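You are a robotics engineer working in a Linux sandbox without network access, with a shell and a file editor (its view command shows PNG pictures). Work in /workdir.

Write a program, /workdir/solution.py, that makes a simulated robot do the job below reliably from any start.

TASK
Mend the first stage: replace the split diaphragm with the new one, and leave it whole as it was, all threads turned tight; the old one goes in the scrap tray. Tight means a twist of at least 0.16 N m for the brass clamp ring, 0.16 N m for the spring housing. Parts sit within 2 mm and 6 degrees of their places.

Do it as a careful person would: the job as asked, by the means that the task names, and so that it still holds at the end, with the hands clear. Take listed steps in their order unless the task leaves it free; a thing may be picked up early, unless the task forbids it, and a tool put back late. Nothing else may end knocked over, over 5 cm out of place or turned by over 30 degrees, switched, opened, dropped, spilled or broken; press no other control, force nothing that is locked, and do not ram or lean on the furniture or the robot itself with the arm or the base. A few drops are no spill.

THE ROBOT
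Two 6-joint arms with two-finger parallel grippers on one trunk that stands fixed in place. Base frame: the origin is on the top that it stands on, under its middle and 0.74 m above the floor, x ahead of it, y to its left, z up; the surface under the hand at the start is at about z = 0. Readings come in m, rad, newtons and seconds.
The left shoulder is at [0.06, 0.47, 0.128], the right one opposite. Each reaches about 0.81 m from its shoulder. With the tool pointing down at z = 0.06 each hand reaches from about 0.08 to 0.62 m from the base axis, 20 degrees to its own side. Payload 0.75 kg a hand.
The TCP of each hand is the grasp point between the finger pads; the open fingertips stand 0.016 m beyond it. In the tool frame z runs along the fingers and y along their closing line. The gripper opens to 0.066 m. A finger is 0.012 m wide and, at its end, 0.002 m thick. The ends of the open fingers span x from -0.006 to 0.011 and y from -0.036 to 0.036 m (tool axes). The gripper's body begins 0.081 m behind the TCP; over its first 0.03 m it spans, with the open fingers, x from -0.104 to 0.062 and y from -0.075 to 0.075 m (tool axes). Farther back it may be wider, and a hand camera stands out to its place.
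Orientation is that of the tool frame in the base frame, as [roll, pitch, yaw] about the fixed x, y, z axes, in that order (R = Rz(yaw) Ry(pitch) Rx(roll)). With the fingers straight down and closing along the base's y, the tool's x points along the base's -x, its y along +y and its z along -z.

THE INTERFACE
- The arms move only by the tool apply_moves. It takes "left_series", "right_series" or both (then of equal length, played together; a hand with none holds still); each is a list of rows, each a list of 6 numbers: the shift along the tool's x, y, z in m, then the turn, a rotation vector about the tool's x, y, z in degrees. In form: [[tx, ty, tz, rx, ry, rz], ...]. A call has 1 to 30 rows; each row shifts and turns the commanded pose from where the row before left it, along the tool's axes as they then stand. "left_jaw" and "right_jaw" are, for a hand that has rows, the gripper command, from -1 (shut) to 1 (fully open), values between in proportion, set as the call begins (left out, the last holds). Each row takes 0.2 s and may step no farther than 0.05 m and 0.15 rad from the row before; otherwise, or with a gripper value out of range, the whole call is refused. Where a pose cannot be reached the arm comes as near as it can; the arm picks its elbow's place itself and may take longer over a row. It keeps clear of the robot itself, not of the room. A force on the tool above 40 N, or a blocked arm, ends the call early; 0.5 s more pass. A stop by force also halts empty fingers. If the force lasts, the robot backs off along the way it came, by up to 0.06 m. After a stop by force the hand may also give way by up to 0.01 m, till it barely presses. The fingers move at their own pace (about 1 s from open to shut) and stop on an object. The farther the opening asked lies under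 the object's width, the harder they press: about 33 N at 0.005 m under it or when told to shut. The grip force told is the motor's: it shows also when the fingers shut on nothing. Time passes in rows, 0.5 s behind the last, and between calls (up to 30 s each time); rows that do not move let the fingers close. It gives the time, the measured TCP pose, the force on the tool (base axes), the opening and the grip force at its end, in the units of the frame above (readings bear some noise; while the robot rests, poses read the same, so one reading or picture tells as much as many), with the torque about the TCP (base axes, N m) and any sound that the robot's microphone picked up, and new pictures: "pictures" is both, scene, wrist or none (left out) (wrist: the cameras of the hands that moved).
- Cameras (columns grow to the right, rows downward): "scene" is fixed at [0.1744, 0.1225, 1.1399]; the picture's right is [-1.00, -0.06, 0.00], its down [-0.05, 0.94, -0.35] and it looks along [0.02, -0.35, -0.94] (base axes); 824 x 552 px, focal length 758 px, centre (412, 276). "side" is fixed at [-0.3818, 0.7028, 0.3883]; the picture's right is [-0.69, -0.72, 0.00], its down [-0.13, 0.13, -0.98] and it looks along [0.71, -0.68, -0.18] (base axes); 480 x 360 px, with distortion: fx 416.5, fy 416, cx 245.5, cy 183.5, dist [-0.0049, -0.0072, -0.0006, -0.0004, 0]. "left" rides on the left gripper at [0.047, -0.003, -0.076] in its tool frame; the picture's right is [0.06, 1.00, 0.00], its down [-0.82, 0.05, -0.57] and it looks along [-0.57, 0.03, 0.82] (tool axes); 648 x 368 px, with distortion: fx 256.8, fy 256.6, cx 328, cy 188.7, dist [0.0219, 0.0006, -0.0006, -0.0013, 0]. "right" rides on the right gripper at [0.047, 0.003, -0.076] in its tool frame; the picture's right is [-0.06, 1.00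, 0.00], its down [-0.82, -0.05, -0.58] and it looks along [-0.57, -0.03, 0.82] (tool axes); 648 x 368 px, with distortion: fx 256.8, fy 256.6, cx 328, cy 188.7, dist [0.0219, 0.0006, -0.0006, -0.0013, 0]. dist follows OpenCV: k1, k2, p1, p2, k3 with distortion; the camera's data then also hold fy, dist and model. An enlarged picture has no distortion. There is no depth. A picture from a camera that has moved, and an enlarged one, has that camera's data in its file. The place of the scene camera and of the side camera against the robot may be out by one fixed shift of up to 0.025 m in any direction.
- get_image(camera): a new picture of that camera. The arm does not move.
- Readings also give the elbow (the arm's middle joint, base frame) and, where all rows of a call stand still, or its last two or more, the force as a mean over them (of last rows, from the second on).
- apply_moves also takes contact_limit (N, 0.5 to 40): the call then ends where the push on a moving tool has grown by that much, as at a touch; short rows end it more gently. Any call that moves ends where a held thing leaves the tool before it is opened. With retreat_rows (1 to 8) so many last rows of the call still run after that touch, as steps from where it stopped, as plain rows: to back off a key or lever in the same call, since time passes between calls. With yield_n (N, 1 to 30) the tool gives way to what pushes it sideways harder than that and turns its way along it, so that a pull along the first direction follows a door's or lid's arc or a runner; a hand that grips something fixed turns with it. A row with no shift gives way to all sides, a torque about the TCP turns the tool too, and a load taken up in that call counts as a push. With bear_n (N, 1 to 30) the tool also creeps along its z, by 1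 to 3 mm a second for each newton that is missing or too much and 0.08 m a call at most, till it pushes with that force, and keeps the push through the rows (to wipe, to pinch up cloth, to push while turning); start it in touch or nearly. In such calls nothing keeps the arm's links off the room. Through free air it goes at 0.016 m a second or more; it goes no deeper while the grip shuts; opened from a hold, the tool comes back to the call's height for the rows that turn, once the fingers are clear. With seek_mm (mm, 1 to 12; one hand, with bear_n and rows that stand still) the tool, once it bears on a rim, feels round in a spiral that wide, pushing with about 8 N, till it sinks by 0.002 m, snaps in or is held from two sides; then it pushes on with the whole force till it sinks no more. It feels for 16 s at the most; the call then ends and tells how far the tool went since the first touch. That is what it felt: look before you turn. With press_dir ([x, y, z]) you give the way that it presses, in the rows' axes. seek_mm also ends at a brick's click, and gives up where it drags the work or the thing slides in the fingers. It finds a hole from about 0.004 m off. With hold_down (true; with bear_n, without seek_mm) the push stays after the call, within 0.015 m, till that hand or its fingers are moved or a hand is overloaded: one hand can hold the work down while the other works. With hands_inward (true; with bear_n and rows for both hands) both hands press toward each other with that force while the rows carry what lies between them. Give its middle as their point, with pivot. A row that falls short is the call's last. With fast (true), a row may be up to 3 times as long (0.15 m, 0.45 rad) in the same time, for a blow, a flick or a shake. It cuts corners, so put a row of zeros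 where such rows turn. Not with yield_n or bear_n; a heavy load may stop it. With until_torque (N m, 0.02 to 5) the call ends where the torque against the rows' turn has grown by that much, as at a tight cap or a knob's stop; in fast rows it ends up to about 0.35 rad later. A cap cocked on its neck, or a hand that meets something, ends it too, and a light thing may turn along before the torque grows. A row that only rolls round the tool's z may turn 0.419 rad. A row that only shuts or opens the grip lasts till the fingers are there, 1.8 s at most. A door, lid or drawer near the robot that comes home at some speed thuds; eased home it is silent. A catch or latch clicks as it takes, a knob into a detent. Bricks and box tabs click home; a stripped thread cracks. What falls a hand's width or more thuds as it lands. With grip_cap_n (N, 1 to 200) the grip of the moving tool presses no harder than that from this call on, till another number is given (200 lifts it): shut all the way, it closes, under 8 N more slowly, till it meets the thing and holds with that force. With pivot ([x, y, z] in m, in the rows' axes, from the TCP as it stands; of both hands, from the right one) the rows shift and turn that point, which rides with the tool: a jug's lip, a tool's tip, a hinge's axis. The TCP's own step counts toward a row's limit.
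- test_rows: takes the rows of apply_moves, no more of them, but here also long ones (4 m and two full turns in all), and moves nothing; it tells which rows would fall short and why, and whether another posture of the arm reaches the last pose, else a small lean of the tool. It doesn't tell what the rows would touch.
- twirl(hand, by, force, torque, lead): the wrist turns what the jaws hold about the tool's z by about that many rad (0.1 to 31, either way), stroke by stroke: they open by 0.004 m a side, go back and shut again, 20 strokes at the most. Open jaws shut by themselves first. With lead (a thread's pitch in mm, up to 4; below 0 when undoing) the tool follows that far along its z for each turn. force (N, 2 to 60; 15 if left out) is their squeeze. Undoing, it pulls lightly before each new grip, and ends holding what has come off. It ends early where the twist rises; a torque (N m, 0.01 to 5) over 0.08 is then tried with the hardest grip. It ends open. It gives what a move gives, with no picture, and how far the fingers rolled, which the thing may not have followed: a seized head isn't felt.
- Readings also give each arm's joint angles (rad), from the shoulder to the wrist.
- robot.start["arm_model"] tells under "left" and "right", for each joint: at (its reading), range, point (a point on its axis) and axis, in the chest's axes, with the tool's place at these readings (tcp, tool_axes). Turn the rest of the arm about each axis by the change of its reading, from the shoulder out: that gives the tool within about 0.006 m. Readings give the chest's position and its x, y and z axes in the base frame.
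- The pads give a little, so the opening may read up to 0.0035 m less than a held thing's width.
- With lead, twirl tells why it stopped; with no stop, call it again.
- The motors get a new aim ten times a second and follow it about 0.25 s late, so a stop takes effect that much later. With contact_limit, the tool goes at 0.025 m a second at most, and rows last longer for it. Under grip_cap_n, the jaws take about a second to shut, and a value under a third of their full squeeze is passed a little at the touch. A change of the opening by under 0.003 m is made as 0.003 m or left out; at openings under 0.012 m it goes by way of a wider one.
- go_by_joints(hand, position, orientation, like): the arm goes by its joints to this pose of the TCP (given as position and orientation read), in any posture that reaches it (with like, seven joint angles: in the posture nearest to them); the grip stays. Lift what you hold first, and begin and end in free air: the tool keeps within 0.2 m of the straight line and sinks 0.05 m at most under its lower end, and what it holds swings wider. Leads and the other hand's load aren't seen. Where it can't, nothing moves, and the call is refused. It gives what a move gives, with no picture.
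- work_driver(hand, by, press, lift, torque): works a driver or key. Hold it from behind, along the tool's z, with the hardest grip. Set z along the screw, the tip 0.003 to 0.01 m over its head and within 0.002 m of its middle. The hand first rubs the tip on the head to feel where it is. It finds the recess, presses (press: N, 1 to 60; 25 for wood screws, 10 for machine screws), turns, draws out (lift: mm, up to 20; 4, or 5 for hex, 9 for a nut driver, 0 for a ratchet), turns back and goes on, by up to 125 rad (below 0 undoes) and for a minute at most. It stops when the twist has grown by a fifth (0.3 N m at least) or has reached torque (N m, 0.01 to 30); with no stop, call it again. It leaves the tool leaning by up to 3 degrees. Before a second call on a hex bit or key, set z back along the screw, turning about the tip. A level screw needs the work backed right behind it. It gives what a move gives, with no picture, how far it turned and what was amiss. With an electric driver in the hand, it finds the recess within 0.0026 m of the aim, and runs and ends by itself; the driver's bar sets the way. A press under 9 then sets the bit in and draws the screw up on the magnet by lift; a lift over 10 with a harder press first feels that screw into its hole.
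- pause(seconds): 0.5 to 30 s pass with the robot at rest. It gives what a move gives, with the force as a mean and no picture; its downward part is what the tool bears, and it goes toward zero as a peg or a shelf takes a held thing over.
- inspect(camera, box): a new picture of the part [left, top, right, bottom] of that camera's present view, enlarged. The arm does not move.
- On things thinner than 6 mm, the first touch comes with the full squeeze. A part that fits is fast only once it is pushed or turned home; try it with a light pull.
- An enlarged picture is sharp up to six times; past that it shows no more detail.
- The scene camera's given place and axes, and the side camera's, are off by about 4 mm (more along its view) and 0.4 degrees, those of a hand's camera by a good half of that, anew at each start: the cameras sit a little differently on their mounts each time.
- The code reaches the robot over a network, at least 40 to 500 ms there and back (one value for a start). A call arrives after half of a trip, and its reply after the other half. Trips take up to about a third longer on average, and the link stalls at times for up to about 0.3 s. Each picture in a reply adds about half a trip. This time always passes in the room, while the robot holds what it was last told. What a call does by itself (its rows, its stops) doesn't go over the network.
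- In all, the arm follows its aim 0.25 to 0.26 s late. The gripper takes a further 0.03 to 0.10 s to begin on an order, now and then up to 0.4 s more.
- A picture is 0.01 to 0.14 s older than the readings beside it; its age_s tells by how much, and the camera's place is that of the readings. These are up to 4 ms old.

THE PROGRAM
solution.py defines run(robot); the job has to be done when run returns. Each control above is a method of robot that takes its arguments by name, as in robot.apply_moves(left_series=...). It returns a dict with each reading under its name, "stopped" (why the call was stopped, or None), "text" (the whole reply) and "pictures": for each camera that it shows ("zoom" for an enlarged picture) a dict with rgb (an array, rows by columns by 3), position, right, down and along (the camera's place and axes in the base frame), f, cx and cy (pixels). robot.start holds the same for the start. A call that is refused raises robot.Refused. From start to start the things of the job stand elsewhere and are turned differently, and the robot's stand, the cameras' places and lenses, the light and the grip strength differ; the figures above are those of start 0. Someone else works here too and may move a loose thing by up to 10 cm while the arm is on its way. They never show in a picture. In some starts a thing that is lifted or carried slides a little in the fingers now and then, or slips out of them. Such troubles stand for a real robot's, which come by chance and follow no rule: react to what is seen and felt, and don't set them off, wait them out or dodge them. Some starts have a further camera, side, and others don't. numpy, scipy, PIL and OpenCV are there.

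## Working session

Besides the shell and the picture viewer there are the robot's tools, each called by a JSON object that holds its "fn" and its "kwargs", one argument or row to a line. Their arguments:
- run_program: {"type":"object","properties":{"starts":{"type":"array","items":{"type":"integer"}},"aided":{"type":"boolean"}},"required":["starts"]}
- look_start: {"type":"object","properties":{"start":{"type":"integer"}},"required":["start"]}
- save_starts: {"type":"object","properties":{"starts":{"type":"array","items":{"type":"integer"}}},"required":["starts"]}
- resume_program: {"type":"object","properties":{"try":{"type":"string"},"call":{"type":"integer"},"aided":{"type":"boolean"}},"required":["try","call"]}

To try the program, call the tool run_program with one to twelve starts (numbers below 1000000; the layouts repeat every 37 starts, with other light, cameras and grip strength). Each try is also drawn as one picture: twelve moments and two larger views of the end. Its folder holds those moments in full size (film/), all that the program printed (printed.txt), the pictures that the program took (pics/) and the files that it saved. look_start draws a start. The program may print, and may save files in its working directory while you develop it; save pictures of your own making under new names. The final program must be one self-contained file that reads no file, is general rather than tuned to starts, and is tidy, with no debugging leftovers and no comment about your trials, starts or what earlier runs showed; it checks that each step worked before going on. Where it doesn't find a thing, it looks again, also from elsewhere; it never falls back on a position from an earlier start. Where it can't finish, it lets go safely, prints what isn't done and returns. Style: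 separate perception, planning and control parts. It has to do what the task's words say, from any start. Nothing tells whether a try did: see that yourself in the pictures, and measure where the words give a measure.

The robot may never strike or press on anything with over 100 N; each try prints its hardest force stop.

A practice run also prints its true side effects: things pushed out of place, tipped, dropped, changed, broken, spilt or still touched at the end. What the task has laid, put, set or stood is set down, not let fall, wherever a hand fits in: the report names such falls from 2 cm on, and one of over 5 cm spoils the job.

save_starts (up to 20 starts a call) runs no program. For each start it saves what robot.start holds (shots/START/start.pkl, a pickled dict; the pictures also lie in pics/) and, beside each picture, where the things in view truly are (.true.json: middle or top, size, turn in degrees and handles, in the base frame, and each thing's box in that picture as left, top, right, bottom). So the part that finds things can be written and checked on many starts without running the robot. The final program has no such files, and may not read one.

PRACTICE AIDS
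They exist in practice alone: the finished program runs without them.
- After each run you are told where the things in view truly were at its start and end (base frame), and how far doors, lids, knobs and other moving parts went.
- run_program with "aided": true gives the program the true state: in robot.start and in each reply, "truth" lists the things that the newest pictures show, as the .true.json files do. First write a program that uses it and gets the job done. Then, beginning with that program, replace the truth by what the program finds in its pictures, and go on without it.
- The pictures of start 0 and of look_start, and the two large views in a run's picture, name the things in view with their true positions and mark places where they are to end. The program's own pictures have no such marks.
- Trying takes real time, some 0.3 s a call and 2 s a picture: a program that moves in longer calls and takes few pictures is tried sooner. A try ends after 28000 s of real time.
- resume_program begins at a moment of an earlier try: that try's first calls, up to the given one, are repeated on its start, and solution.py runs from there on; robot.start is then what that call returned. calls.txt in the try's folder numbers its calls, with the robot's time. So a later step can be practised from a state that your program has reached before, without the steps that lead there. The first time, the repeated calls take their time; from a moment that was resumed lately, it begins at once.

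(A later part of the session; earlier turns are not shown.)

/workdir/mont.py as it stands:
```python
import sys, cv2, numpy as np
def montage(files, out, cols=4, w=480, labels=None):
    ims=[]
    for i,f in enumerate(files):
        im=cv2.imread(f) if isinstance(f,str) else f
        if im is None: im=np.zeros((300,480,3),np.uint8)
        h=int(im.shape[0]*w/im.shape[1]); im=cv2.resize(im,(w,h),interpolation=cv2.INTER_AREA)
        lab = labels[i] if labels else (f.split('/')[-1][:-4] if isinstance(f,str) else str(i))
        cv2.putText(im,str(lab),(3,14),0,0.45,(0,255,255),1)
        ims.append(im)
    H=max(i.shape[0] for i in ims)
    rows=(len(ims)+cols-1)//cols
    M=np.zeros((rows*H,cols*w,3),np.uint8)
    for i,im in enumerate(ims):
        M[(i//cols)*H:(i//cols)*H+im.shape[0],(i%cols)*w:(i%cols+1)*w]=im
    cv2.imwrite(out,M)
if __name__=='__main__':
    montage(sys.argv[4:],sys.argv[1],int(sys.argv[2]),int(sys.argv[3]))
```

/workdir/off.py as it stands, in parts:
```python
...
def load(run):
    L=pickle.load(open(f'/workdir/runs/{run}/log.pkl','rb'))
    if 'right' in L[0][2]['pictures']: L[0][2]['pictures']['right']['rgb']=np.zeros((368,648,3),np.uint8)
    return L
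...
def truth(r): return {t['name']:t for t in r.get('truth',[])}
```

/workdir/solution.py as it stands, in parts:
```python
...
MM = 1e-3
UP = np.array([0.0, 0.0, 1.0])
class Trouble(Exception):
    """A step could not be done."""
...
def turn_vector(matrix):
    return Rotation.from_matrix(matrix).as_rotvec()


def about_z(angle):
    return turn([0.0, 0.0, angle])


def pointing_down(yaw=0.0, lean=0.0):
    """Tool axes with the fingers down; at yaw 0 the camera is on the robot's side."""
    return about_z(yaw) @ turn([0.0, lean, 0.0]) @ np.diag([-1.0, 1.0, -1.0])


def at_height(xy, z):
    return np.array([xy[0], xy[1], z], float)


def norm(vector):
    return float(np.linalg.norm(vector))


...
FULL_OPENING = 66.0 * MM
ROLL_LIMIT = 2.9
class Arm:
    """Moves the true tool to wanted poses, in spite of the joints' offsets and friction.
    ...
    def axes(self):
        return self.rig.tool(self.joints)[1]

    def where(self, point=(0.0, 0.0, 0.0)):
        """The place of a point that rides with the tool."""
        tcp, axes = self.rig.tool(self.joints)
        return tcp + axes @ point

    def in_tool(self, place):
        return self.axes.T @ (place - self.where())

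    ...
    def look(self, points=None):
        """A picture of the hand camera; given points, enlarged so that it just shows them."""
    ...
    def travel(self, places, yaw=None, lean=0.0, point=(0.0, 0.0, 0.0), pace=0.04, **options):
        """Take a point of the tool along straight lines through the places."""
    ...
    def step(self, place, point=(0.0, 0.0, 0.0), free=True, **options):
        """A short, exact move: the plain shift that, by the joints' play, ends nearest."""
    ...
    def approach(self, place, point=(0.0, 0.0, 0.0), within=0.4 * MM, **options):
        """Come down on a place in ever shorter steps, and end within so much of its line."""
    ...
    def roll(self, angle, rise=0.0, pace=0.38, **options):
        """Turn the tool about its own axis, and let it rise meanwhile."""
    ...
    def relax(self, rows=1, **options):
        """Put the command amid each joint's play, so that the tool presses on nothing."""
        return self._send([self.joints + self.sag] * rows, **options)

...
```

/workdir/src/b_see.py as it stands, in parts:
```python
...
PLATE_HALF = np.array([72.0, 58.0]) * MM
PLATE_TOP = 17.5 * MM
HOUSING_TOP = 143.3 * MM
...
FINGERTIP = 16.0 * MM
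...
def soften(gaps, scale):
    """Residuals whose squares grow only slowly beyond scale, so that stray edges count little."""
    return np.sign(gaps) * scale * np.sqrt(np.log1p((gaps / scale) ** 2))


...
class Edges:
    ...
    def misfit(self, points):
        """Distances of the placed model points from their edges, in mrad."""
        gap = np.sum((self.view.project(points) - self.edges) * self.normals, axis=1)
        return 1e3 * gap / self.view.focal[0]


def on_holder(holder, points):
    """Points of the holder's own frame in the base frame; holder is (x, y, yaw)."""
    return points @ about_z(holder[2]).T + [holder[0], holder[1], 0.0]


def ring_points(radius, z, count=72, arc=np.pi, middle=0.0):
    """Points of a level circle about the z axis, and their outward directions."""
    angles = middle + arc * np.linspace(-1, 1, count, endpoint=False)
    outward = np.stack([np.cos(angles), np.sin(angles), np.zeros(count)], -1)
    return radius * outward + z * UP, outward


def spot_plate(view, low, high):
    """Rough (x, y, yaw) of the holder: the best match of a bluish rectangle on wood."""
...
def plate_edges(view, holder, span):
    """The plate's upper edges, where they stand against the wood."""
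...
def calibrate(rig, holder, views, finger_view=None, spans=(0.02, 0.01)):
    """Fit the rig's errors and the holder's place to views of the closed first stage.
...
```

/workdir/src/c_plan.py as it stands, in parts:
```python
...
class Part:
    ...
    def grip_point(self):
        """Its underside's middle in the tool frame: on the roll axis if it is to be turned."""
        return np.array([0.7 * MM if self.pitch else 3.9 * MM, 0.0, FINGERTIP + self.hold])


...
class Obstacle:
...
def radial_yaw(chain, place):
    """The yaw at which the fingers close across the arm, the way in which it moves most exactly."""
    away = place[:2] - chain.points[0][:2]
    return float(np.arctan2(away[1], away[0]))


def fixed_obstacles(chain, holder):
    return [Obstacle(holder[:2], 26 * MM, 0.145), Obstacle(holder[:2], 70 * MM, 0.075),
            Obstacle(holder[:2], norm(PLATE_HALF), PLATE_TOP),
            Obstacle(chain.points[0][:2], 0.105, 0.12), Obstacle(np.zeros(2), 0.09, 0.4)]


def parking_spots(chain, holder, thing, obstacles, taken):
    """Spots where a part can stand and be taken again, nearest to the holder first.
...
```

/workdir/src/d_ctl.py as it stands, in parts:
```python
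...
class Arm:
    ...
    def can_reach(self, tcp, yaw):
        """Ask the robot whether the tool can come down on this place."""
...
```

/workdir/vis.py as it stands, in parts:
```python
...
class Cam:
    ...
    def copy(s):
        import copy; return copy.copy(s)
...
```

View /workdir/start0/pics/000_scene.png

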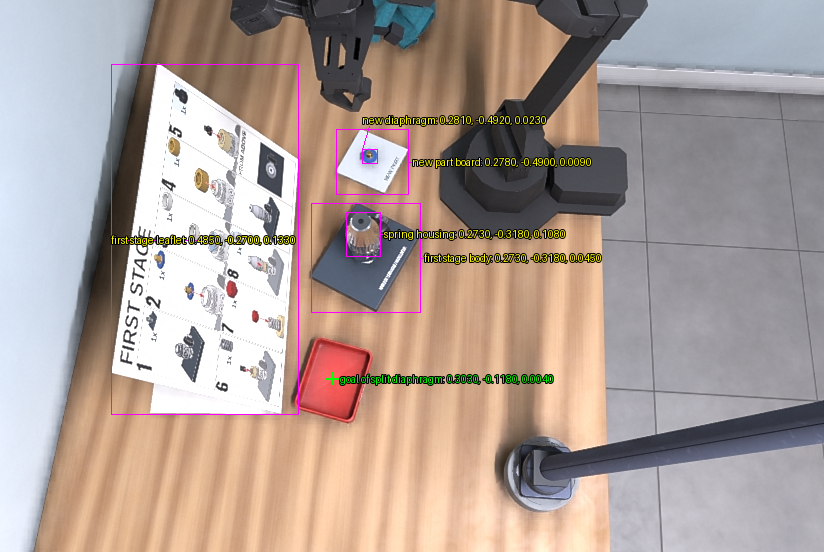

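```bash
cd /workdir && cat shots/0/pics/*scene.true.json | head -c 5000; ls runs/010_start0 | head -80; cat e10.py e11.py | head -80
```

```text
{"time_s": 0.0, "things": [{"name": "first stage body", "centre": [0.273, -0.318, 0.045], "size": [0.144, 0.116, 0.09], "yaw": -115.0, "tilt": 0, "foot_top_z": [0.0, 0.09], "box": [311, 203, 420, 312]}, {"name": "new diaphragm", "centre": [0.281, -0.492, 0.023], "size": [0.026, 0.026, 0.013], "yaw": -112.0, "tilt": 0, "foot_top_z": [0.017, 0.03], "box": [362, 149, 377, 163]}, {"name": "spring housing", "centre": [0.273, -0.318, 0.108], "size": [0.048, 0.048, 0.071], "yaw": -115.0, "tilt": 0, "foot_top_z": [0.072, 0.144], "box": [346, 212, 380, 256]}, {"name": "reducer scrap", "top": [0.303, -0.118, 0.004], "size": [0.104, 0.084], "yaw": -102.0}, {"name": "orange towel", "centre": [0.248, 0.31, 0.019], "corners": [[0.162, 0.346, 0.003], [0.32, 0.213, 0.004], [0.371, 0.225, 0.003], [0.223, 0.404, 0.021]], "top_z": 0.055, "own_corners": [[0.218, 0.262, 0.003], [0.162, 0.346, 0.003], [0.197, 0.359, 0.04], [0.371, 0.225, 0.003]], "lies_open": 0.36}, {"name": "first stage leaflet", "centre": [0.485, -0.27, 0.133], "size": [0.42, 0.193, 0.265], "yaw": -87.0, "tilt": 0, "foot_top_z": [0.0, 0.265], "box": [111, 64, 298, 414]}, {"name": "new part board", "centre": [0.278, -0.49, 0.009], "size": [0.09, 0.09, 0.017], "yaw": -112.0, "tilt": 0, "foot_top_z": [0.0, 0.017], "box": [336, 129, 408, 194]}]}c009_zoom.png
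c016_right.png
c017_zoom.png
c030_zoom.png
c037_zoom.png
c044_zoom.png
c051_zoom.png
c058_zoom.png
c066_zoom.png
c073_right.png
c074_zoom.png
c075_zoom.png
calls.txt
film
film.png
log.pkl
out.txt
pics
printed.txt
solution.py
def main(r):
    a=Arm(r); r._arm=a
    a.travel([0.27,-0.32,0.25],0.0)
    if abs(r.start['right_position'][1]+0.3983)<1e-3:
      for yaw in (0,0.8,1.57,2.4):
        print('yaw',yaw)
        for x in (0.13,0.16,0.19,0.22,0.25):
            o=''
            for y in (-0.26,-0.2,-0.14,-0.08,-0.02,0.04):
                p,R=a.chain.forward(a.command); R2=pointing_down(yaw); d=np.array([x,y,0.25])-p
                rows=[list(map(float,np.r_[R.T@d,np.degrees(turn_vector(R.T@R2))])),[0,0,0.13,0,0,0],[0,0,0.1,0,0,0]]
                t=r.test_rows(right_series=rows)['text']; o+=' '+(''.join(str(k) if f'row {k}' in t else '.' for k in (1,2,3)))
                if x==0.13 and y==-0.02 and yaw==0: print(t)
            print(x,o)
    a.travel([0.27,-0.32,0.19],0.0); D=[]
    def rec(tag): D.append((tag,a.command.copy(),a.joints.copy(),np.array(a.reading['right_joint angles'])[Chain.MOVING],a.reading['right_contact_force'],a.reading['right_torque']))
    for tag,d in (('y',[0,1,0]),('x',[1,0,0]),('z',[0,0,-1])):
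        for sg in (1,-1):
            for i in range(13):
                p,R=a.chain.forward(a.command); a._send([a.chain.inverse(p+sg*0.0008*np.array(d),R,a.command)]*2); rec(tag)
    for j in (3,4):
        for sg in (1,-1):
            for i in range(11):
                c=a.command.copy(); c[j]+=sg*0.002; a._send([c]*2); rec('j%d'%(j+1))
    pickle.dump(D,open('D.pkl','wb'))
def main(r):
    a=Arm(r); r._arm=a; a.rig.errors[3:5]=0.03
    a.travel([0.27,-0.32,0.25],0.0); a.travel([0.22,-0.16,0.2],0.0)
    rng=np.random.default_rng(0); D=[]
    for i in range(8):
        p=np.array([rng.uniform(0.21,0.26),rng.uniform(-0.2,-0.14),rng.uniform(0.09,0.11)])
        a.travel([p+0.045*UP,p+0.022*UP],0); n=r.n; e0=(a.where()-p)*1e3
        a.approach(p); e1=(a.where()-p)*1e3; n=r.n-n; t=np.degrees(turn_vector(a.axes@pointing_down().T))
        a.step(p-0.003*UP); e3=(a.where()-p)*1e3
        a.relax(3); e2=(a.where()-p)*1e3
        a.travel(p+0.005*UP,0); e4=(a.where()-p)*1e3
        print('servo',n,e0.round(1),e1.round(1),e3.round(1),e2.round(1),e4.round(1),t.round(1)); D.append(np.r_[n,e0,e1,e3,e2,e4,t])
    pickle.dump(D,open('D.pkl','wb'))
```

```bash
cd /workdir && ls runs/008_start0/*.png runs/009_start0/*.png runs/010_start0/*.png; python3 mont.py pics/m.png 3 520 runs/010_start0/c0*.png; python3 mont.py pics/m2.png 3 520 runs/009_start0/c0*.png
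```

```text
runs/008_start0/c002_zoom.png
runs/008_start0/c005_right.png
runs/008_start0/c011_right.png
runs/008_start0/c012_zoom.png
runs/008_start0/film.png
runs/009_start0/c005_right.png
runs/009_start0/c008_zoom.png
runs/009_start0/c015_right.png
runs/009_start0/c016_zoom.png
runs/009_start0/film.png
runs/010_start0/c009_zoom.png
runs/010_start0/c016_right.png
runs/010_start0/c017_zoom.png
runs/010_start0/c030_zoom.png
runs/010_start0/c037_zoom.png
runs/010_start0/c044_zoom.png
runs/010_start0/c051_zoom.png
runs/010_start0/c058_zoom.png
runs/010_start0/c066_zoom.png
runs/010_start0/c073_right.png
runs/010_start0/c074_zoom.png
runs/010_start0/c075_zoom.png
runs/010_start0/film.png
```

View /workdir/pics/m.png

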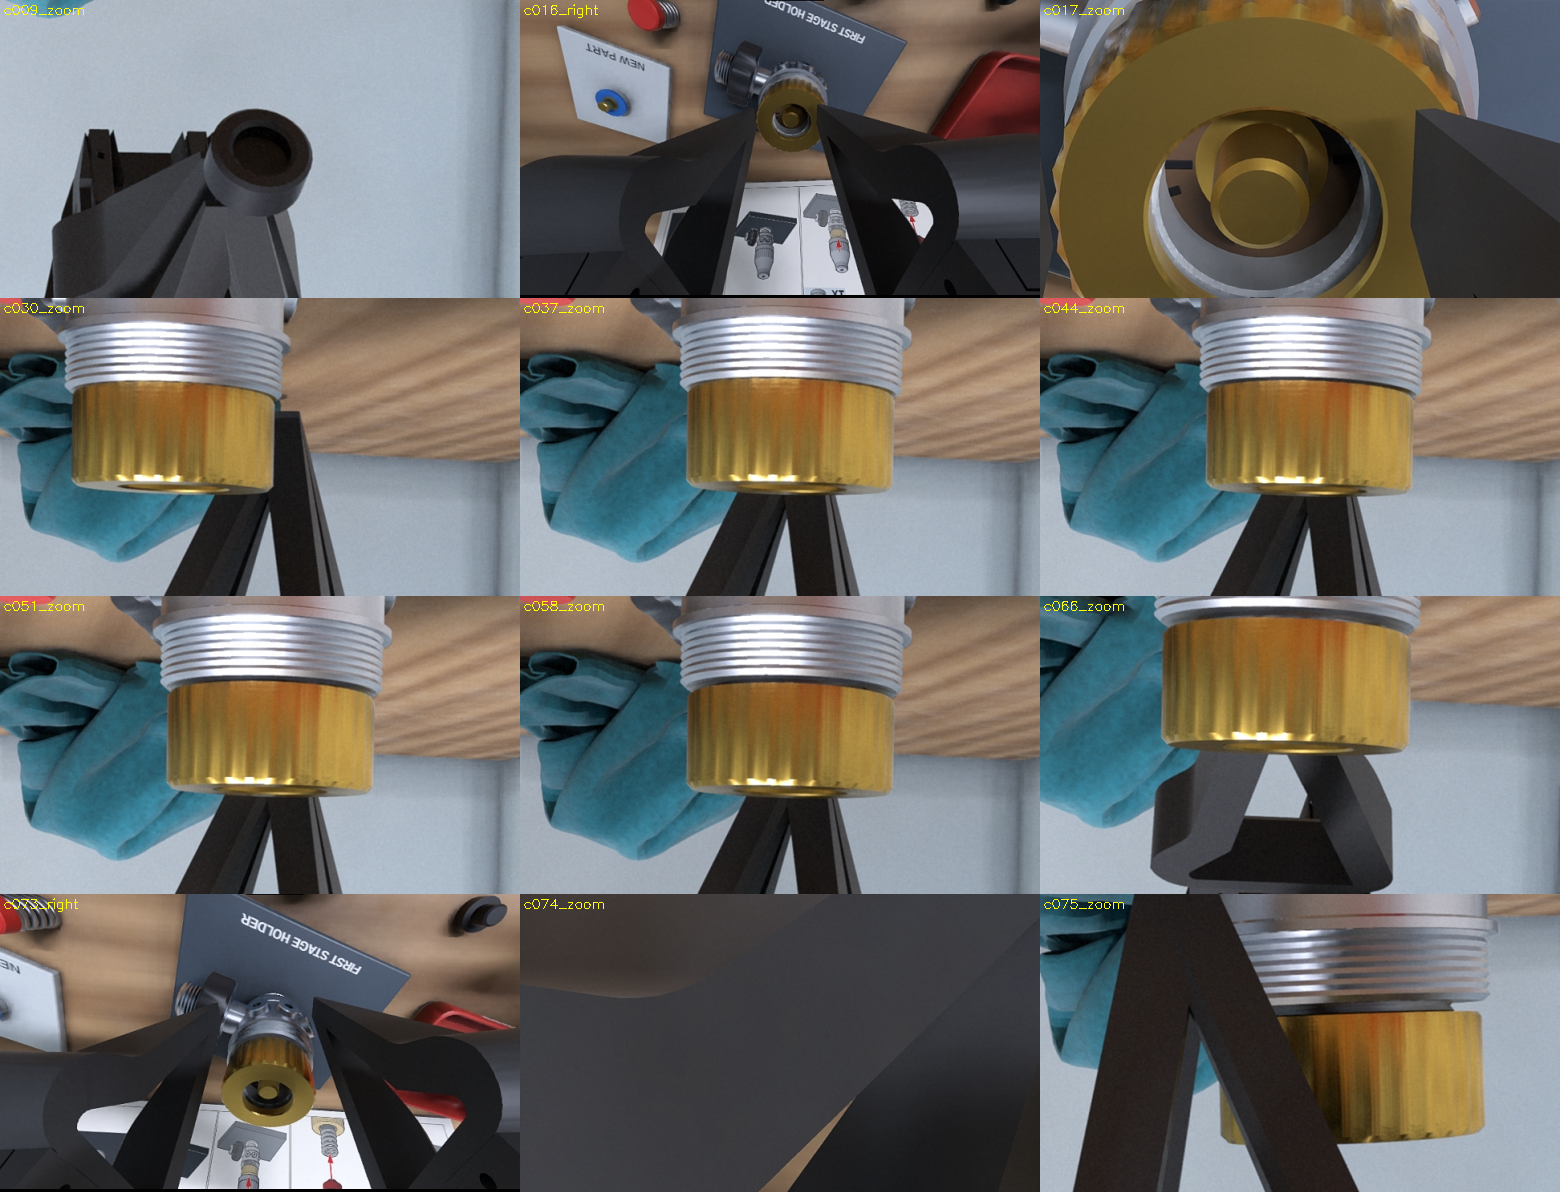

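View /workdir/pics/m2.png

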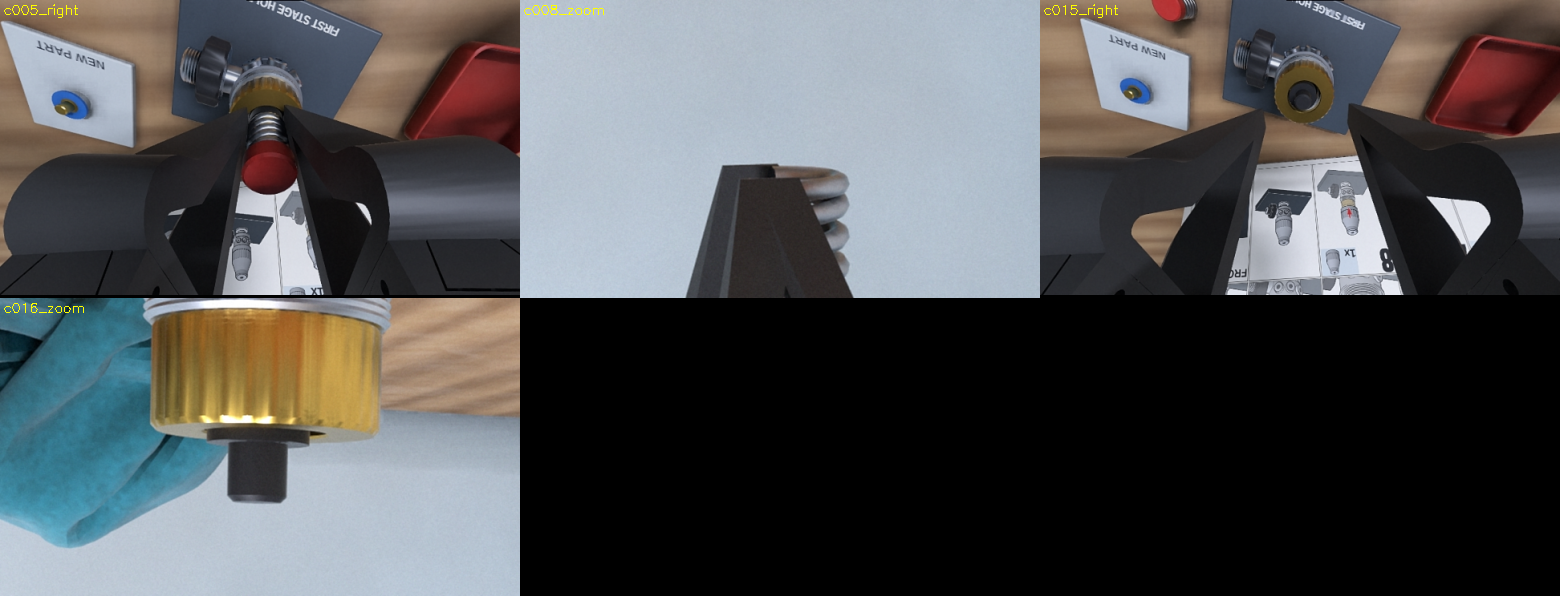

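```bash
cd /workdir && head -5 runs/010_start0/calls.txt | cut -c1-250; tail -3 runs/010_start0/calls.txt | cut -c1-250; grep -n "" runs/010_start0/out.txt | tail -32 | cut -c1-260; python3 - <<'E'
import pickle
L=pickle.load(open('runs/010_start0/log.pkl','rb'))
print(len(L))
for i in (16,73):
    for t in L[i][2]['truth']: print(t)
L=pickle.load(open('runs/012_start0/log.pkl','rb'))
print(L[0][2].keys())
E
```

```text
1 3.4 s apply_moves
2 6.3 s apply_moves
3 8.3 s apply_moves
4 9.1 s apply_moves
5 9.8 s apply_moves
134 210.2 s apply_moves
135 210.3 s inspect
136 210.4 s inspect
88:#57 undo t=188.2 p=[ 269.1 -318.9   99.5] rot=[  -1.1   -2.  -156.1] F=[2.0, -1.3, -1.5] T=[0.1, -0.12, -0.04] w=0.0 g=24.7 stop=None 
89:     first stage body [0.256, -0.268, 0.045] [0.144, 0.116, 0.09] -103.0 0 [0.0, 0.09]
90:     new diaphragm [0.281, -0.492, 0.023] [0.026, 0.026, 0.013] -112.0 0 [0.017, 0.03]
91:     white thrust ring [0.256, -0.267, 0.092] [0.025, 0.025, 0.008] -102.0 0 [0.088, 0.096]
92:     black spring pad [0.211, -0.166, 0.009] [0.017, 0.017, 0.018] -113.0 0 [0.0, 0.018]
93:     main spring [0.213, -0.42, 0.014] [0.018, 0.018, 0.028] -112.0 0 [0.0, 0.028]
94:     red spring guide [0.214, -0.42, 0.03] [0.02, 0.02, 0.014] -112.0 0 [0.023, 0.037]
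95:     brass clamp ring [0.256, -0.268, 0.092] [0.038, 0.038, 0.018] 166.0 0 [0.083, 0.101]
96:     spring housing [0.163, -0.242, 0.036] [0.048, 0.048, 0.071] -88.0 0 [0.0, 0.071]
97:     split diaphragm [0.256, -0.268, 0.091] [0.026, 0.026, 0.013] -102.0 0 [0.085, 0.098]
98:#59 pull t=189.3 p=[ 267.3 -320.3  101.1] rot=[  -2.2   -2.4 -155.7] F=[-2.3, -1.9, -5.8] T=[0.13, -0.28, 0.03] w=0.0 g=24.0 stop=None 
99:#61 jaw t=192.0 p=[ 270.2 -319.8  101.3] rot=[  -1.3   -2.1 -155.8] F=[-0.2, -3.2, 3.1] T=[0.32, -0.11, 0.03] w=0.0499 g=0.1 stop=None 
100:#62 tgo t=193.0 p=[ 270.7 -320.3  101.3] rot=[  -1.2   -2.4 -146.7] F=[3.3, -1.5, -1.4] T=[0.11, -0.03, -0.1] w=0.0499 g=0.0 stop=None right hand out of reach, approached as far as the arm can: row 2 (row 2: joint 6 at its end (1 is at the shoulder); short
101:#63 roll t=195.4 p=[ 267.6 -319.7  101.5] rot=[-2.3  0.8  5.3] F=[0.6, -0.8, 2.2] T=[-0.09, 0.13, 0.11] w=0.0499 g=0.0 stop=None 
102:#64 tgo t=196.2 p=[ 266.7 -318.2  106.4] rot=[-0.8  1.  10.1] F=[-1.5, 0.0, -7.4] T=[0.14, -0.27, 0.03] w=0.0505 g=0.0 stop=None 
103:#65 tgo t=198.4 p=[ 266.6 -298.3  115.4] rot=[50.4  3.6  9.9] F=[1.6, 1.0, 3.4] T=[-0.18, -0.19, -0.14] w=0.0505 g=0.1 stop=None 
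104:#67 tgo t=200.8 p=[ 266.4 -318.9  112.8] rot=[ 0.5 -0.1  9.8] F=[-6.3, -4.8, -3.6] T=[0.22, -0.2, -0.01] w=0.0505 g=0.0 stop=None 
105:#68 tgo t=203.2 p=[ 200.  -163.5  103.4] rot=[-5.1 -0.1  7.4] F=[2.4, 6.4, 3.0] T=[-0.23, 0.03, -0.05] w=0.0499 g=0.0 stop=stopped in row 8 (right hand): the force on the tool passed its limit at 42 N (the readings are from after the stop) (hand on the oth
106:#69 tgo t=204.7 p=[ 202.2 -157.    42.2] rot=[ 0.  -2.1  6.8] F=[-3.8, -4.6, 33.8] T=[1.13, 0.09, -0.03] w=0.0438 g=0.0 stop=None right hand out of reach, approached as far as the arm can: row 4 (row 4: the arm would meet the other arm; short by 0.018 m an
107:#70 tgo t=205.7 p=[ 202.1 -156.7   41.1] rot=[ 0.  -1.9  6.9] F=[-5.1, -7.3, 33.6] T=[1.55, 0.24, -0.02] w=0.0438 g=0.1 stop=None right hand out of reach, approached as far as the arm can: row 2 (row 2: the arm would meet the other arm; short by 0.003 m an
108:#71 jaw t=206.7 p=[ 202.6 -157.4   39.5] rot=[-0.1 -2.   7. ] F=[-4.3, -6.1, 33.3] T=[1.12, 0.42, 0.02] w=0.0473 g=0.1 stop=None stops so far: 1, the hardest at 42 N
109:#72 tgo t=208.2 p=[ 208.9 -155.5   69.8] rot=[-8.4  0.9  4.9] F=[2.2, 2.2, 4.3] T=[0.04, 0.14, 0.12] w=0.0493 g=0.0 stop=stopped in row 4 (right hand): the force on the tool passed its limit at 40 N (the readings are from after the stop) (hand on the other
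110:#73 tgo t=210.2 p=[ 246.7 -265.2   82.6] rot=[-3.8  0.8  6.3] F=[-5.3, -6.7, -2.1] T=[0.13, -0.17, 0.04] w=0.0449 g=0.0 stop=stopped in row 7 (right hand): the force on the tool passed its limit at 40 N (the readings are from after the stop); the commanded
111:     first stage body [0.264, -0.264, 0.045] [0.144, 0.116, 0.09] -108.0 0 [0.0, 0.09]
112:     new diaphragm [0.281, -0.492, 0.023] [0.026, 0.026, 0.013] -112.0 0 [0.017, 0.03]
113:     white thrust ring [0.264, -0.264, 0.092] [0.025, 0.025, 0.008] -109.0 0 [0.088, 0.096]
114:     black spring pad [0.198, -0.15, 0.009] [0.017, 0.017, 0.018] -86.0 0 [0.0, 0.018]
115:     main spring [0.213, -0.42, 0.014] [0.018, 0.018, 0.028] -112.0 0 [0.0, 0.028]
116:     red spring guide [0.214, -0.42, 0.03] [0.02, 0.02, 0.014] -112.0 0 [0.023, 0.037]
117:     brass clamp ring [0.264, -0.264, 0.093] [0.038, 0.038, 0.018] -106.0 0 [0.084, 0.102]
118:     spring housing [0.16, -0.239, 0.036] [0.048, 0.048, 0.071] -82.0 0 [0.0, 0.071]
119:     split diaphragm [0.264, -0.264, 0.091] [0.026, 0.026, 0.013] -109.0 0 [0.085, 0.098]
76
{'name': 'first stage body', 'centre': [0.266, -0.319, 0.045], 'size': [0.144, 0.116, 0.09], 'yaw': -111.0, 'tilt': 0, 'foot_top_z': [0.0, 0.09]}
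{'name': 'new diaphragm', 'centre': [0.281, -0.492, 0.023], 'size': [0.026, 0.026, 0.013], 'yaw': -112.0, 'tilt': 0, 'foot_top_z': [0.017, 0.03]}
{'name': 'white thrust ring', 'centre': [0.266, -0.32, 0.092], 'size': [0.025, 0.025, 0.008], 'yaw': -112.0, 'tilt': 0, 'foot_top_z': [0.088, 0.096]}
{'name': 'black spring pad', 'centre': [0.211, -0.166, 0.009], 'size': [0.017, 0.017, 0.018], 'yaw': -113.0, 'tilt': 0, 'foot_top_z': [0.0, 0.018]}
{'name': 'main spring', 'centre': [0.213, -0.42, 0.014], 'size': [0.018, 0.018, 0.028], 'yaw': -112.0, 'tilt': 0, 'foot_top_z': [0.0, 0.028]}
{'name': 'red spring guide', 'centre': [0.214, -0.42, 0.03], 'size': [0.02, 0.02, 0.014], 'yaw': -112.0, 'tilt': 0, 'foot_top_z': [0.023, 0.037]}
{'name': 'brass clamp ring', 'centre': [0.266, -0.319, 0.091], 'size': [0.038, 0.038, 0.018], 'yaw': -111.0, 'tilt': 0, 'foot_top_z': [0.082, 0.1]}
{'name': 'spring housing', 'centre': [0.174, -0.249, 0.036], 'size': [0.048, 0.048, 0.071], 'yaw': -98.0, 'tilt': 0, 'foot_top_z': [0.0, 0.071]}
{'name': 'split diaphragm', 'centre': [0.265, -0.32, 0.091], 'size': [0.026, 0.026, 0.013], 'yaw': -111.0, 'tilt': 0, 'foot_top_z': [0.085, 0.098]}
{'name': 'reducer scrap', 'top': [0.303, -0.118, 0.004], 'size': [0.104, 0.084], 'yaw': -102.0}
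{'name': 'scrap tray', 'centre': [0.303, -0.118, 0.011], 'size': [0.11, 0.09, 0.022], 'yaw': -102.0, 'tilt': 0, 'foot_top_z': [0.0, 0.022]}
{'name': 'new part board', 'centre': [0.278, -0.49, 0.009], 'size': [0.09, 0.09, 0.017], 'yaw': -112.0, 'tilt': 0, 'foot_top_z': [0.0, 0.017]}
{'name': 'first stage leaflet', 'centre': [0.485, -0.27, 0.133], 'size': [0.42, 0.193, 0.265], 'yaw': -87.0, 'tilt': 0, 'foot_top_z': [0.0, 0.265]}
{'name': 'orange towel', 'centre': [0.248, 0.31, 0.019], 'corners': [[0.162, 0.346, 0.003], [0.32, 0.213, 0.004], [0.371, 0.225, 0.003], [0.223, 0.404, 0.021]], 'top_z': 0.055, 'own_corners': [[0.218, 0.262, 0.003], [0.162, 0.346, 0.003], [0.197, 0.359, 0.04], [0.371, 0.225, 0.003]], 'lies_open': 0.36}
{'name': 'first stage body', 'centre': [0.264, -0.264, 0.045], 'size': [0.144, 0.116, 0.09], 'yaw': -108.0, 'tilt': 0, 'foot_top_z': [0.0, 0.09]}
{'name': 'new diaphragm', 'centre': [0.281, -0.492, 0.023], 'size': [0.026, 0.026, 0.013], 'yaw': -112.0, 'tilt': 0, 'foot_top_z': [0.017, 0.03]}
{'name': 'white thrust ring', 'centre': [0.264, -0.264, 0.092], 'size': [0.025, 0.025, 0.008], 'yaw': -109.0, 'tilt': 0, 'foot_top_z': [0.088, 0.096]}
{'name': 'black spring pad', 'centre': [0.198, -0.15, 0.009], 'size': [0.017, 0.017, 0.018], 'yaw': -86.0, 'tilt': 0, 'foot_top_z': [0.0, 0.018]}
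{'name': 'main spring', 'centre': [0.213, -0.42, 0.014], 'size': [0.018, 0.018, 0.028], 'yaw': -112.0, 'tilt': 0, 'foot_top_z': [0.0, 0.028]}
{'name': 'red spring guide', 'centre': [0.214, -0.42, 0.03], 'size': [0.02, 0.02, 0.014], 'yaw': -112.0, 'tilt': 0, 'foot_top_z': [0.023, 0.037]}
{'name': 'brass clamp ring', 'centre': [0.264, -0.264, 0.093], 'size': [0.038, 0.038, 0.018], 'yaw': -106.0, 'tilt': 0, 'foot_top_z': [0.084, 0.102]}
{'name': 'spring housing', 'centre': [0.16, -0.239, 0.036], 'size': [0.048, 0.048, 0.071], 'yaw': -82.0, 'tilt': 0, 'foot_top_z': [0.0, 0.071]}
{'name': 'split diaphragm', 'centre': [0.264, -0.264, 0.091], 'size': [0.026, 0.026, 0.013], 'yaw': -109.0, 'tilt': 0, 'foot_top_z': [0.085, 0.098]}
{'name': 'reducer scrap', 'top': [0.306, -0.107, 0.004], 'size': [0.104, 0.084], 'yaw': -105.0}
{'name': 'scrap tray', 'centre': [0.306, -0.107, 0.011], 'size': [0.11, 0.09, 0.022], 'yaw': -105.0, 'tilt': 0, 'foot_top_z': [0.0, 0.022]}
{'name': 'first stage leaflet', 'centre': [0.485, -0.27, 0.133], 'size': [0.42, 0.193, 0.265], 'yaw': -87.0, 'tilt': 0, 'foot_top_z': [0.0, 0.265]}
{'name': 'new part board', 'centre': [0.278, -0.49, 0.009], 'size': [0.09, 0.09, 0.017], 'yaw': -112.0, 'tilt': 0, 'foot_top_z': [0.0, 0.017]}
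{'name': 'orange towel', 'centre': [0.248, 0.31, 0.019], 'corners': [[0.162, 0.346, 0.003], [0.32, 0.213, 0.004], [0.371, 0.225, 0.003], [0.223, 0.404, 0.021]], 'top_z': 0.055, 'own_corners': [[0.218, 0.262, 0.003], [0.162, 0.346, 0.003], [0.197, 0.359, 0.04], [0.371, 0.225, 0.003]], 'lies_open': 0.36}
dict_keys(['stopped', 'text', 'time_s', 'left_position', 'left_orientation', 'left_contact_force', 'left_torque', 'left_gripper_width', 'left_grasp_force', 'left_joint angles', 'left_elbow', 'right_position', 'right_orientation', 'right_contact_force', 'right_torque', 'right_gripper_width', 'right_grasp_force', 'right_joint angles', 'right_elbow', 'chest position', 'chest axes', 'truth', 'arm_model', 'pictures'])
```

```bash
cd /workdir && cat >> src/b_see.py <<'E'


def follow_holder(view, holder, spans=(0.04, 0.015, 0.008)):
    """The holder's place by its plate's edges, and how many edge points bear it out."""
    for span in spans:
        found = plate_edges(view, holder, span)

        def gaps(values):
            return found.misfit(on_holder(values, found.model))

        before = holder
        holder = least_squares(lambda v: np.r_[soften(gaps(v), 100 * span), (v - before) / [0.02, 0.02, 0.2]],
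                               holder, x_scale=[0.01, 0.01, 0.1], max_nfev=25).x
    return holder, int(np.sum(np.abs(gaps(holder)) < 2.5))
E
cat > src/e_job.py <<'E'


# =============================================================================
# The job
# =============================================================================

class Job:
    def __init__(self, robot):
        self.arm = Arm(robot)
        self.holder = None
        self.spots = {}
        self.top = HOUSING_TOP

    def plate_points(self):
        corners = np.array([[1, 1, 0], [1, -1, 0], [-1, 1, 0], [-1, -1, 0]]) * np.r_[PLATE_HALF + 4 * MM, 0]
        return on_holder(self.holder, np.vstack([corners + PLATE_TOP * UP, ring_points(0.02, self.top, 8)[0]]))

    def around(self, place, part, margin=5 * MM):
        return np.vstack([place + ring_points(part.radius + margin, z, 12)[0] for z in (0, part.height)])

    def survey(self):
        arm, rig = self.arm, self.arm.rig
        arm.travel([0.27, -0.33, 0.27], 0.0, 0.25); T(self, 'survey')
        view = arm.look()
        self.holder = spot_plate(view, (0.08, -0.62), (0.48, -0.02))
        self.holder, share = calibrate(rig, self.holder, [view], spans=(0.08, 0.05, 0.03, 0.015))
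        views = [arm.look(self.plate_points())]
        self.holder, share = calibrate(rig, self.holder, views)
        for yaw, back, height in ((-1.7, 0.10, 0.2), (1.7, 0.04, 0.2), (0.0, 0.025, 0.175)):
            arm.travel(at_height(self.holder, height) - back * about_z(yaw)[:, 0], yaw); T(self, 'view')
            views.append(arm.look(self.plate_points()))
            self.holder, share = calibrate(rig, self.holder, views, spans=(0.06, 0.03, 0.015, 0.008))
            print(self.holder, share)
        arm.travel([[self.holder[0] - 0.03, self.holder[1] + 0.05, 0.185], [0.21, self.holder[1] + 0.2, 0.17]], 0.0, 0.3); T(self, 'parking')
        arm.look()
        fingers = arm.look(arm.where() + np.array([[10, -40, 16], [-4, 40, 16]]) * MM @ arm.axes.T)
        self.holder, share = calibrate(rig, self.holder, views, fingers, spans=(0.03, 0.015, 0.008))
        print(self.holder, share, rig.errors * 1e3)
        self.tray = np.array(arm.robot.truth['reducer scrap']['top'])
        self.new = np.array(arm.robot.truth['new diaphragm']['centre']) - 6.3 * MM * UP
        obstacles = fixed_obstacles(arm.chain, self.holder) + [Obstacle(self.tray[:2], TRAY_RADIUS, TRAY_RIM)]
        taken = {}
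        for part in (SPRING, THRUST_RING, PAD, CLAMP_RING, HOUSING):
            taken[part] = next(spot for spot in parking_spots(arm.chain, self.holder, part, obstacles, taken)
                               if arm.can_reach(at_height(spot, FINGERTIP + part.hold), radial_yaw(arm.chain, spot)))
        self.spots = {part.name: at_height(spot, 0.0) for part, spot in taken.items()}
        print(self.spots)

    def go_over(self, place, point, yaw, **options):
        """Carry a point of the tool high over everything, then down to the place."""
        arm = self.arm
        high = max(self.top, HOUSING.height) + 20 * MM + max(FINGERTIP - point[2], 0) + 0
        now = arm.where(point)
        if norm(now[:2] - place[:2]) < 0.03:
            return arm.travel(place, yaw, point=point, **options)
        if now[2] < high - 5 * MM:
            arm.travel(at_height(now, high), point=point, rest=0)
        over = at_height(place, max(high, place[2]))
        arm.travel([over, place], yaw, point=point, **options)

    def hover(self, part, place, yaw):
        """Open fingers just over a part."""
        tips = np.r_[part.grip_point[:2], FINGERTIP]
        self.go_over(place + (part.height + 12 * MM) * UP, tips, yaw, opening=FULL_OPENING); T(self, 'hover ' + part.name, tips)

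    def grip(self, part, place, first=True):
        arm = self.arm
        leeway = np.array((0.6, 0.5, 1.0) if part.pitch else (1.0, 0.5, 0.7)) * MM
        if arm.where(part.grip_point)[2] - place[2] > 20 * MM:
            arm.travel(place + 12 * MM * UP, point=part.grip_point, pace=0.02)
        good = arm.approach(place, part.grip_point, leeway); T(self, f'at {part.name} {good} {place * 1e3}', part.grip_point)
        point = arm.in_tool(place) * [1, 0, 1]
        arm.relax(opening=0.0); T(self, 'shut', point)
        return point

    def lift(self, part, point, height):
        arm = self.arm
        start = arm.where(point)
        arm.travel(start + 12 * MM * UP, point=point, pace=0.004); T(self, 'lift', point)
        if height > start[2] + 12 * MM:
            arm.travel(at_height(start, height), point=point, pace=0.015); T(self, 'lift', point)

    def let_go(self, part, point):
        arm = self.arm
        arm.relax(opening=FULL_OPENING); T(self, 'open', point)
        arm.travel(arm.where() + (part.height - part.hold + 12 * MM) * UP, pace=0.015); T(self, 'up', point)

    def unscrew(self, part, place, point):
        arm = self.arm
        for stroke in range(8):
            angle = -ROLL_LIMIT - arm.joints[5]
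            rise = -part.pitch * angle / (2 * np.pi)
            z = arm.where(point)[2]
            arm.roll(angle, rise); T(self, 'undo', point)
            place = place + rise * UP
            SHOW(self, part, place)
            if stroke >= 2:
                before = arm.where(point)
                arm.step(before + 4 * MM * UP, point, free=False); T(self, 'pull', point)
                if arm.where(point)[2] - before[2] > 1.5 * MM:
                    arm.step(before + 8 * MM * UP, point, free=False); T(self, 'pull', point)
                    if arm.where(point)[2] - before[2] > 4.5 * MM:
                        return point
            arm.relax(opening=part.width + 12 * MM)
            arm.roll(ROLL_LIMIT - arm.joints[5]); T(self, 'back', point)
            point = self.grip(part, place)
        raise Trouble("not off")

    def take_off(self, part):
        arm = self.arm
        yaw = radial_yaw(arm.chain, self.holder)
        self.hover(part, at_height(self.holder, part.seat), yaw)
        self.holder, count = follow_holder(arm.look(self.plate_points()), self.holder); print('holder', self.holder, count)
        place = at_height(self.holder, part.seat)
        SHOW(self, part, place)
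        point = self.grip(part, place)
        SHOW(self, part, place)
        if part.pitch:
            point = self.unscrew(part, place, point)
        self.lift(part, point, part.below + 15 * MM)
        self.top = part.below
        SHOW(self, part, arm.where(point))
        return point

    def lower(self, place, point, beyond):
        """Down until the part bears on something."""
        arm = self.arm
        arm.approach(place + 3 * MM * UP, point, np.array((1.0, 1.0, 1.0)) * MM); T(self, 'over', point)
        for k in range(4):
            before = arm.where(point)[2]
            arm.step(at_height(place, before - 2.5 * MM), point, free=False); T(self, 'down', point)
            if before - arm.where(point)[2] < 1.0 * MM:
                break

    def park(self, part):
        arm = self.arm
        point = self.take_off(part)
        place = self.spots[part.name] if part is not DIAPHRAGM else self.tray - [0, 0.015, 0]
        self.go_over(place + 20 * MM * UP, point, radial_yaw(arm.chain, place) if part is not DIAPHRAGM else np.pi / 2); T(self, 'over spot', point)
        SHOW(self, part, arm.where(point))
        self.lower(place, point, 0)
        self.spots[part.name] = arm.where(point)
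        self.let_go(part, point)
        SHOW(self, part, self.spots[part.name])

    def fit(self, part):
        arm = self.arm
        place = self.spots[part.name] if part is not DIAPHRAGM else self.new
        self.hover(part, place, radial_yaw(arm.chain, place) if part is not DIAPHRAGM else -np.pi / 2)
        SHOW(self, part, place)
        point = self.grip(part, place)
        SHOW(self, part, place)
        self.lift(part, point, 0)
        self.go_over(at_height(self.holder, part.below + 22 * MM), point, radial_yaw(arm.chain, self.holder)); T(self, 'over stack', point)
        self.holder, count = follow_holder(arm.look(self.plate_points()), self.holder); print('holder', self.holder, count)
        SHOW(self, part, arm.where(point))
        arm.look(np.vstack([at_height(self.holder, z) + ring_points(0.024, 0, 12)[0] for z in (0.08, self.top)]))
        MARK(self, 'insert', point=point)
        self.insert(part, point)

    def insert(self, part, point):
        arm = self.arm
        good = arm.approach(at_height(self.holder, part.below + 2 * MM), point); T(self, f'entry {good} {self.holder * 1e3}', point)
        for k in range(25):
            before = arm.where(point)[2]
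            arm.step(at_height(self.holder, before - (2.5 if before < part.entry + 8 * MM else 6) * MM), point, free=False); T(self, 'in', point)
            if before - arm.where(point)[2] < 1.0 * MM:
                break
        SHOW(self, part, arm.where(point))
        if part.pitch:
            MARK(self, 'screw', point=point)
            point = self.screw(part, point)
        self.let_go(part, point)
        self.top = part.seat + part.height
        SHOW(self, part, at_height(self.holder, part.seat))

    def screw(self, part, point):
        arm = self.arm
        arm.roll(-ROLL_LIMIT - arm.joints[5]); T(self, 'back turn', point)
        SHOW(self, part, arm.where(point))
        for stroke in range(8):
            angle = ROLL_LIMIT - arm.joints[5]
            stopped = arm.roll(angle, -part.pitch * angle / (2 * np.pi), pace=0.2, until_torque=0.25); T(self, 'do', point)
            place = at_height(self.holder, arm.where(point)[2])
            SHOW(self, part, place)
            if stopped:
                return point
            arm.relax(opening=part.width + 12 * MM)
            arm.roll(-ROLL_LIMIT - arm.joints[5]); T(self, 'back', point)
            point = self.grip(part, place)
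            arm.step(arm.where(point) - 1.5 * MM * UP, point, free=False); T(self, 'press', point)
        raise Trouble("not tight")

    def stages(self):
        return ([(self.survey,)] + [(self.park, part) for part in STACK + [DIAPHRAGM]]
                + [(self.fit, part) for part in [DIAPHRAGM] + STACK[::-1]])
E
cat > src/z_dev.py <<'E'


import pickle, contextlib, traceback, base64, zlib
np.set_printoptions(precision=3, suppress=True, linewidth=200)
STATE=None
class Log:
    def __init__(self, robot):
        self._r=robot; self.start=robot.start; self.Refused=robot.Refused; self.log=[('start',{},self._strip(robot.start))]; self.n=0; self.truth={}; self.last=robot.start; self._tr(robot.start); self.tag=''
    def _tr(self,r):
        for t in r.get('truth',[]) or []: self.truth[t['name']]=t
    def _strip(self,r):
        d={k:v for k,v in r.items() if k!='pictures'}
        d['pictures']={c:{k:v for k,v in p.items() if k!='rgb'} for c,p in (r.get('pictures') or {}).items()}
        return d
    def __getattr__(self,name):
        f=getattr(self._r,name)
        def g(**k):
            r=f(**k); self.n+=1; self._tr(r)
            d=self._strip(r); a=getattr(self,'_arm',None) if '_arm' in self.__dict__ else None
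            if a is not None: d['rig']=a.rig.errors.copy()
            d['tag']=self.tag
            self.log.append((name,k,d))
            for c,p in (r.get('pictures') or {}).items(): cv2.imwrite(f'c{self.n:03d}_{c}.png',p['rgb'][:,:,::-1])
            if 'right_position' in r: self.last=r
            return r
        return g
    def save(self): pickle.dump(self.log,open('log.pkl','wb'))
def extra(r):
    return ' | '.join(l for l in r['text'].split('\n') if not l.startswith(('left_','right_','chest','time_s','right joints','truth')))[:300]
def tell(a,tag,point=(0,0,0)):
    r=a.reading; rv=np.degrees(turn_vector(a.axes@pointing_down(a.yaw).T))
    print(f"#{a.robot.n} {tag} t={r['time_s']:.0f} p={(a.where(point)*1e3).round(1)} tilt={rv[:2].round(1)} j6={a.joints[5]:.2f} F={[round(f) for f in r['right_contact_force']]} Tz={r['right_torque'][2]} w={r['right_gripper_width']*1e3:.1f} g={r['right_grasp_force']:.0f} {r['stopped'] or ''} {extra(r)}")
def T(job,tag,point=(0,0,0)): tell(job.arm,tag,point)
NAMES={'diaphragm':['split diaphragm','new diaphragm'],'thrust ring':['white thrust ring'],'clamp ring':['brass clamp ring'],'spring pad':['black spring pad'],'spring with its guide':['main spring','red spring guide'],'spring housing':['spring housing']}
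def TRUTH(job,part):
    r=job.arm.robot; now={t['name']:t for t in r.log[-1][2].get('truth',[])}
    print(f'  #{r.n} truth',' ; '.join(f"{n.split()[0]} {[round(v*1e3) for v in now[n]['centre'][:2]+now[n]['foot_top_z'][:1]]} yaw {now[n]['yaw']:.0f} tilt {now[n]['tilt']}" for n in NAMES[part.name]+['first stage body'] if n in now))
def SHOW(job,part,place):
    r=job.arm.robot; r.tag=(part.name,np.array(place)); v=job.arm.look(job.around(place,part)); r.tag=''; TRUTH(job,part); return v
def MARK(job,what,**k):
    a=job.arm; r=a.robot
    d=dict(job={n:v for n,v in vars(job).items() if n!='arm'},arm={n:v for n,v in vars(a).items() if n not in('robot','chain','rig')},errors=a.rig.errors,start=r.log[0][2],n=r.n,stage=job.stage,what=what,k=k,truth=r.truth)
    d['arm']['reading']=r._strip(a.reading)
    pickle.dump(d,open(f'state_{r.n:03d}.pkl','wb')); print(f'== mark {r.n} {what} stage {job.stage}')
def restore(r):
    d=pickle.loads(zlib.decompress(base64.b64decode(STATE)))
    s=dict(d['start']); s['pictures']={'right':dict(s['pictures']['right'],rgb=np.zeros((368,648,3),np.uint8))}
    r.start=s; r.log=[('start',{},d['start'])]+[('old',{},{})]*d['n']; r.n=d['n']; r.truth=d['truth']
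    job=Job(r); vars(job).update(d['job']); vars(job.arm).update(d['arm']); job.arm.rig.errors=d['errors']; r._arm=job.arm
    return job,d
def go_on(job,first,last=99):
    for i,(f,*args) in enumerate(job.stages()):
        if first<=i<=last:
            job.stage=i; MARK(job,'stage'); f(*args)
    job.stage=min(last,i)+1; MARK(job,'stage')
def run(robot):
    r=Log(robot)
    with open('out.txt','w',buffering=1) as f, contextlib.redirect_stdout(f):
        try: main(r)
        except Exception: traceback.print_exc(file=f)
        finally: r.save()
E
cat > e20.py <<'E'
def main(r):
    job=Job(r); r._arm=job.arm; go_on(job,0)
E
cat > mk.sh <<'E'
#!/bin/bash
# mk.sh eNN.py [runs/xxx/state_NNN.pkl]
cat src/[a-e]_*.py src/z_dev.py $1 > solution.py
if [ -n "$2" ]; then python3 -c "
import base64,zlib,sys
print('STATE=%r'%base64.b64encode(zlib.compress(open('$2','rb').read())).decode())" >> solution.py; fi
python3 -c "import ast;ast.parse(open('solution.py').read())"
E
chmod +x mk.sh; ./mk.sh e20.py
```

```text
(no output)
```

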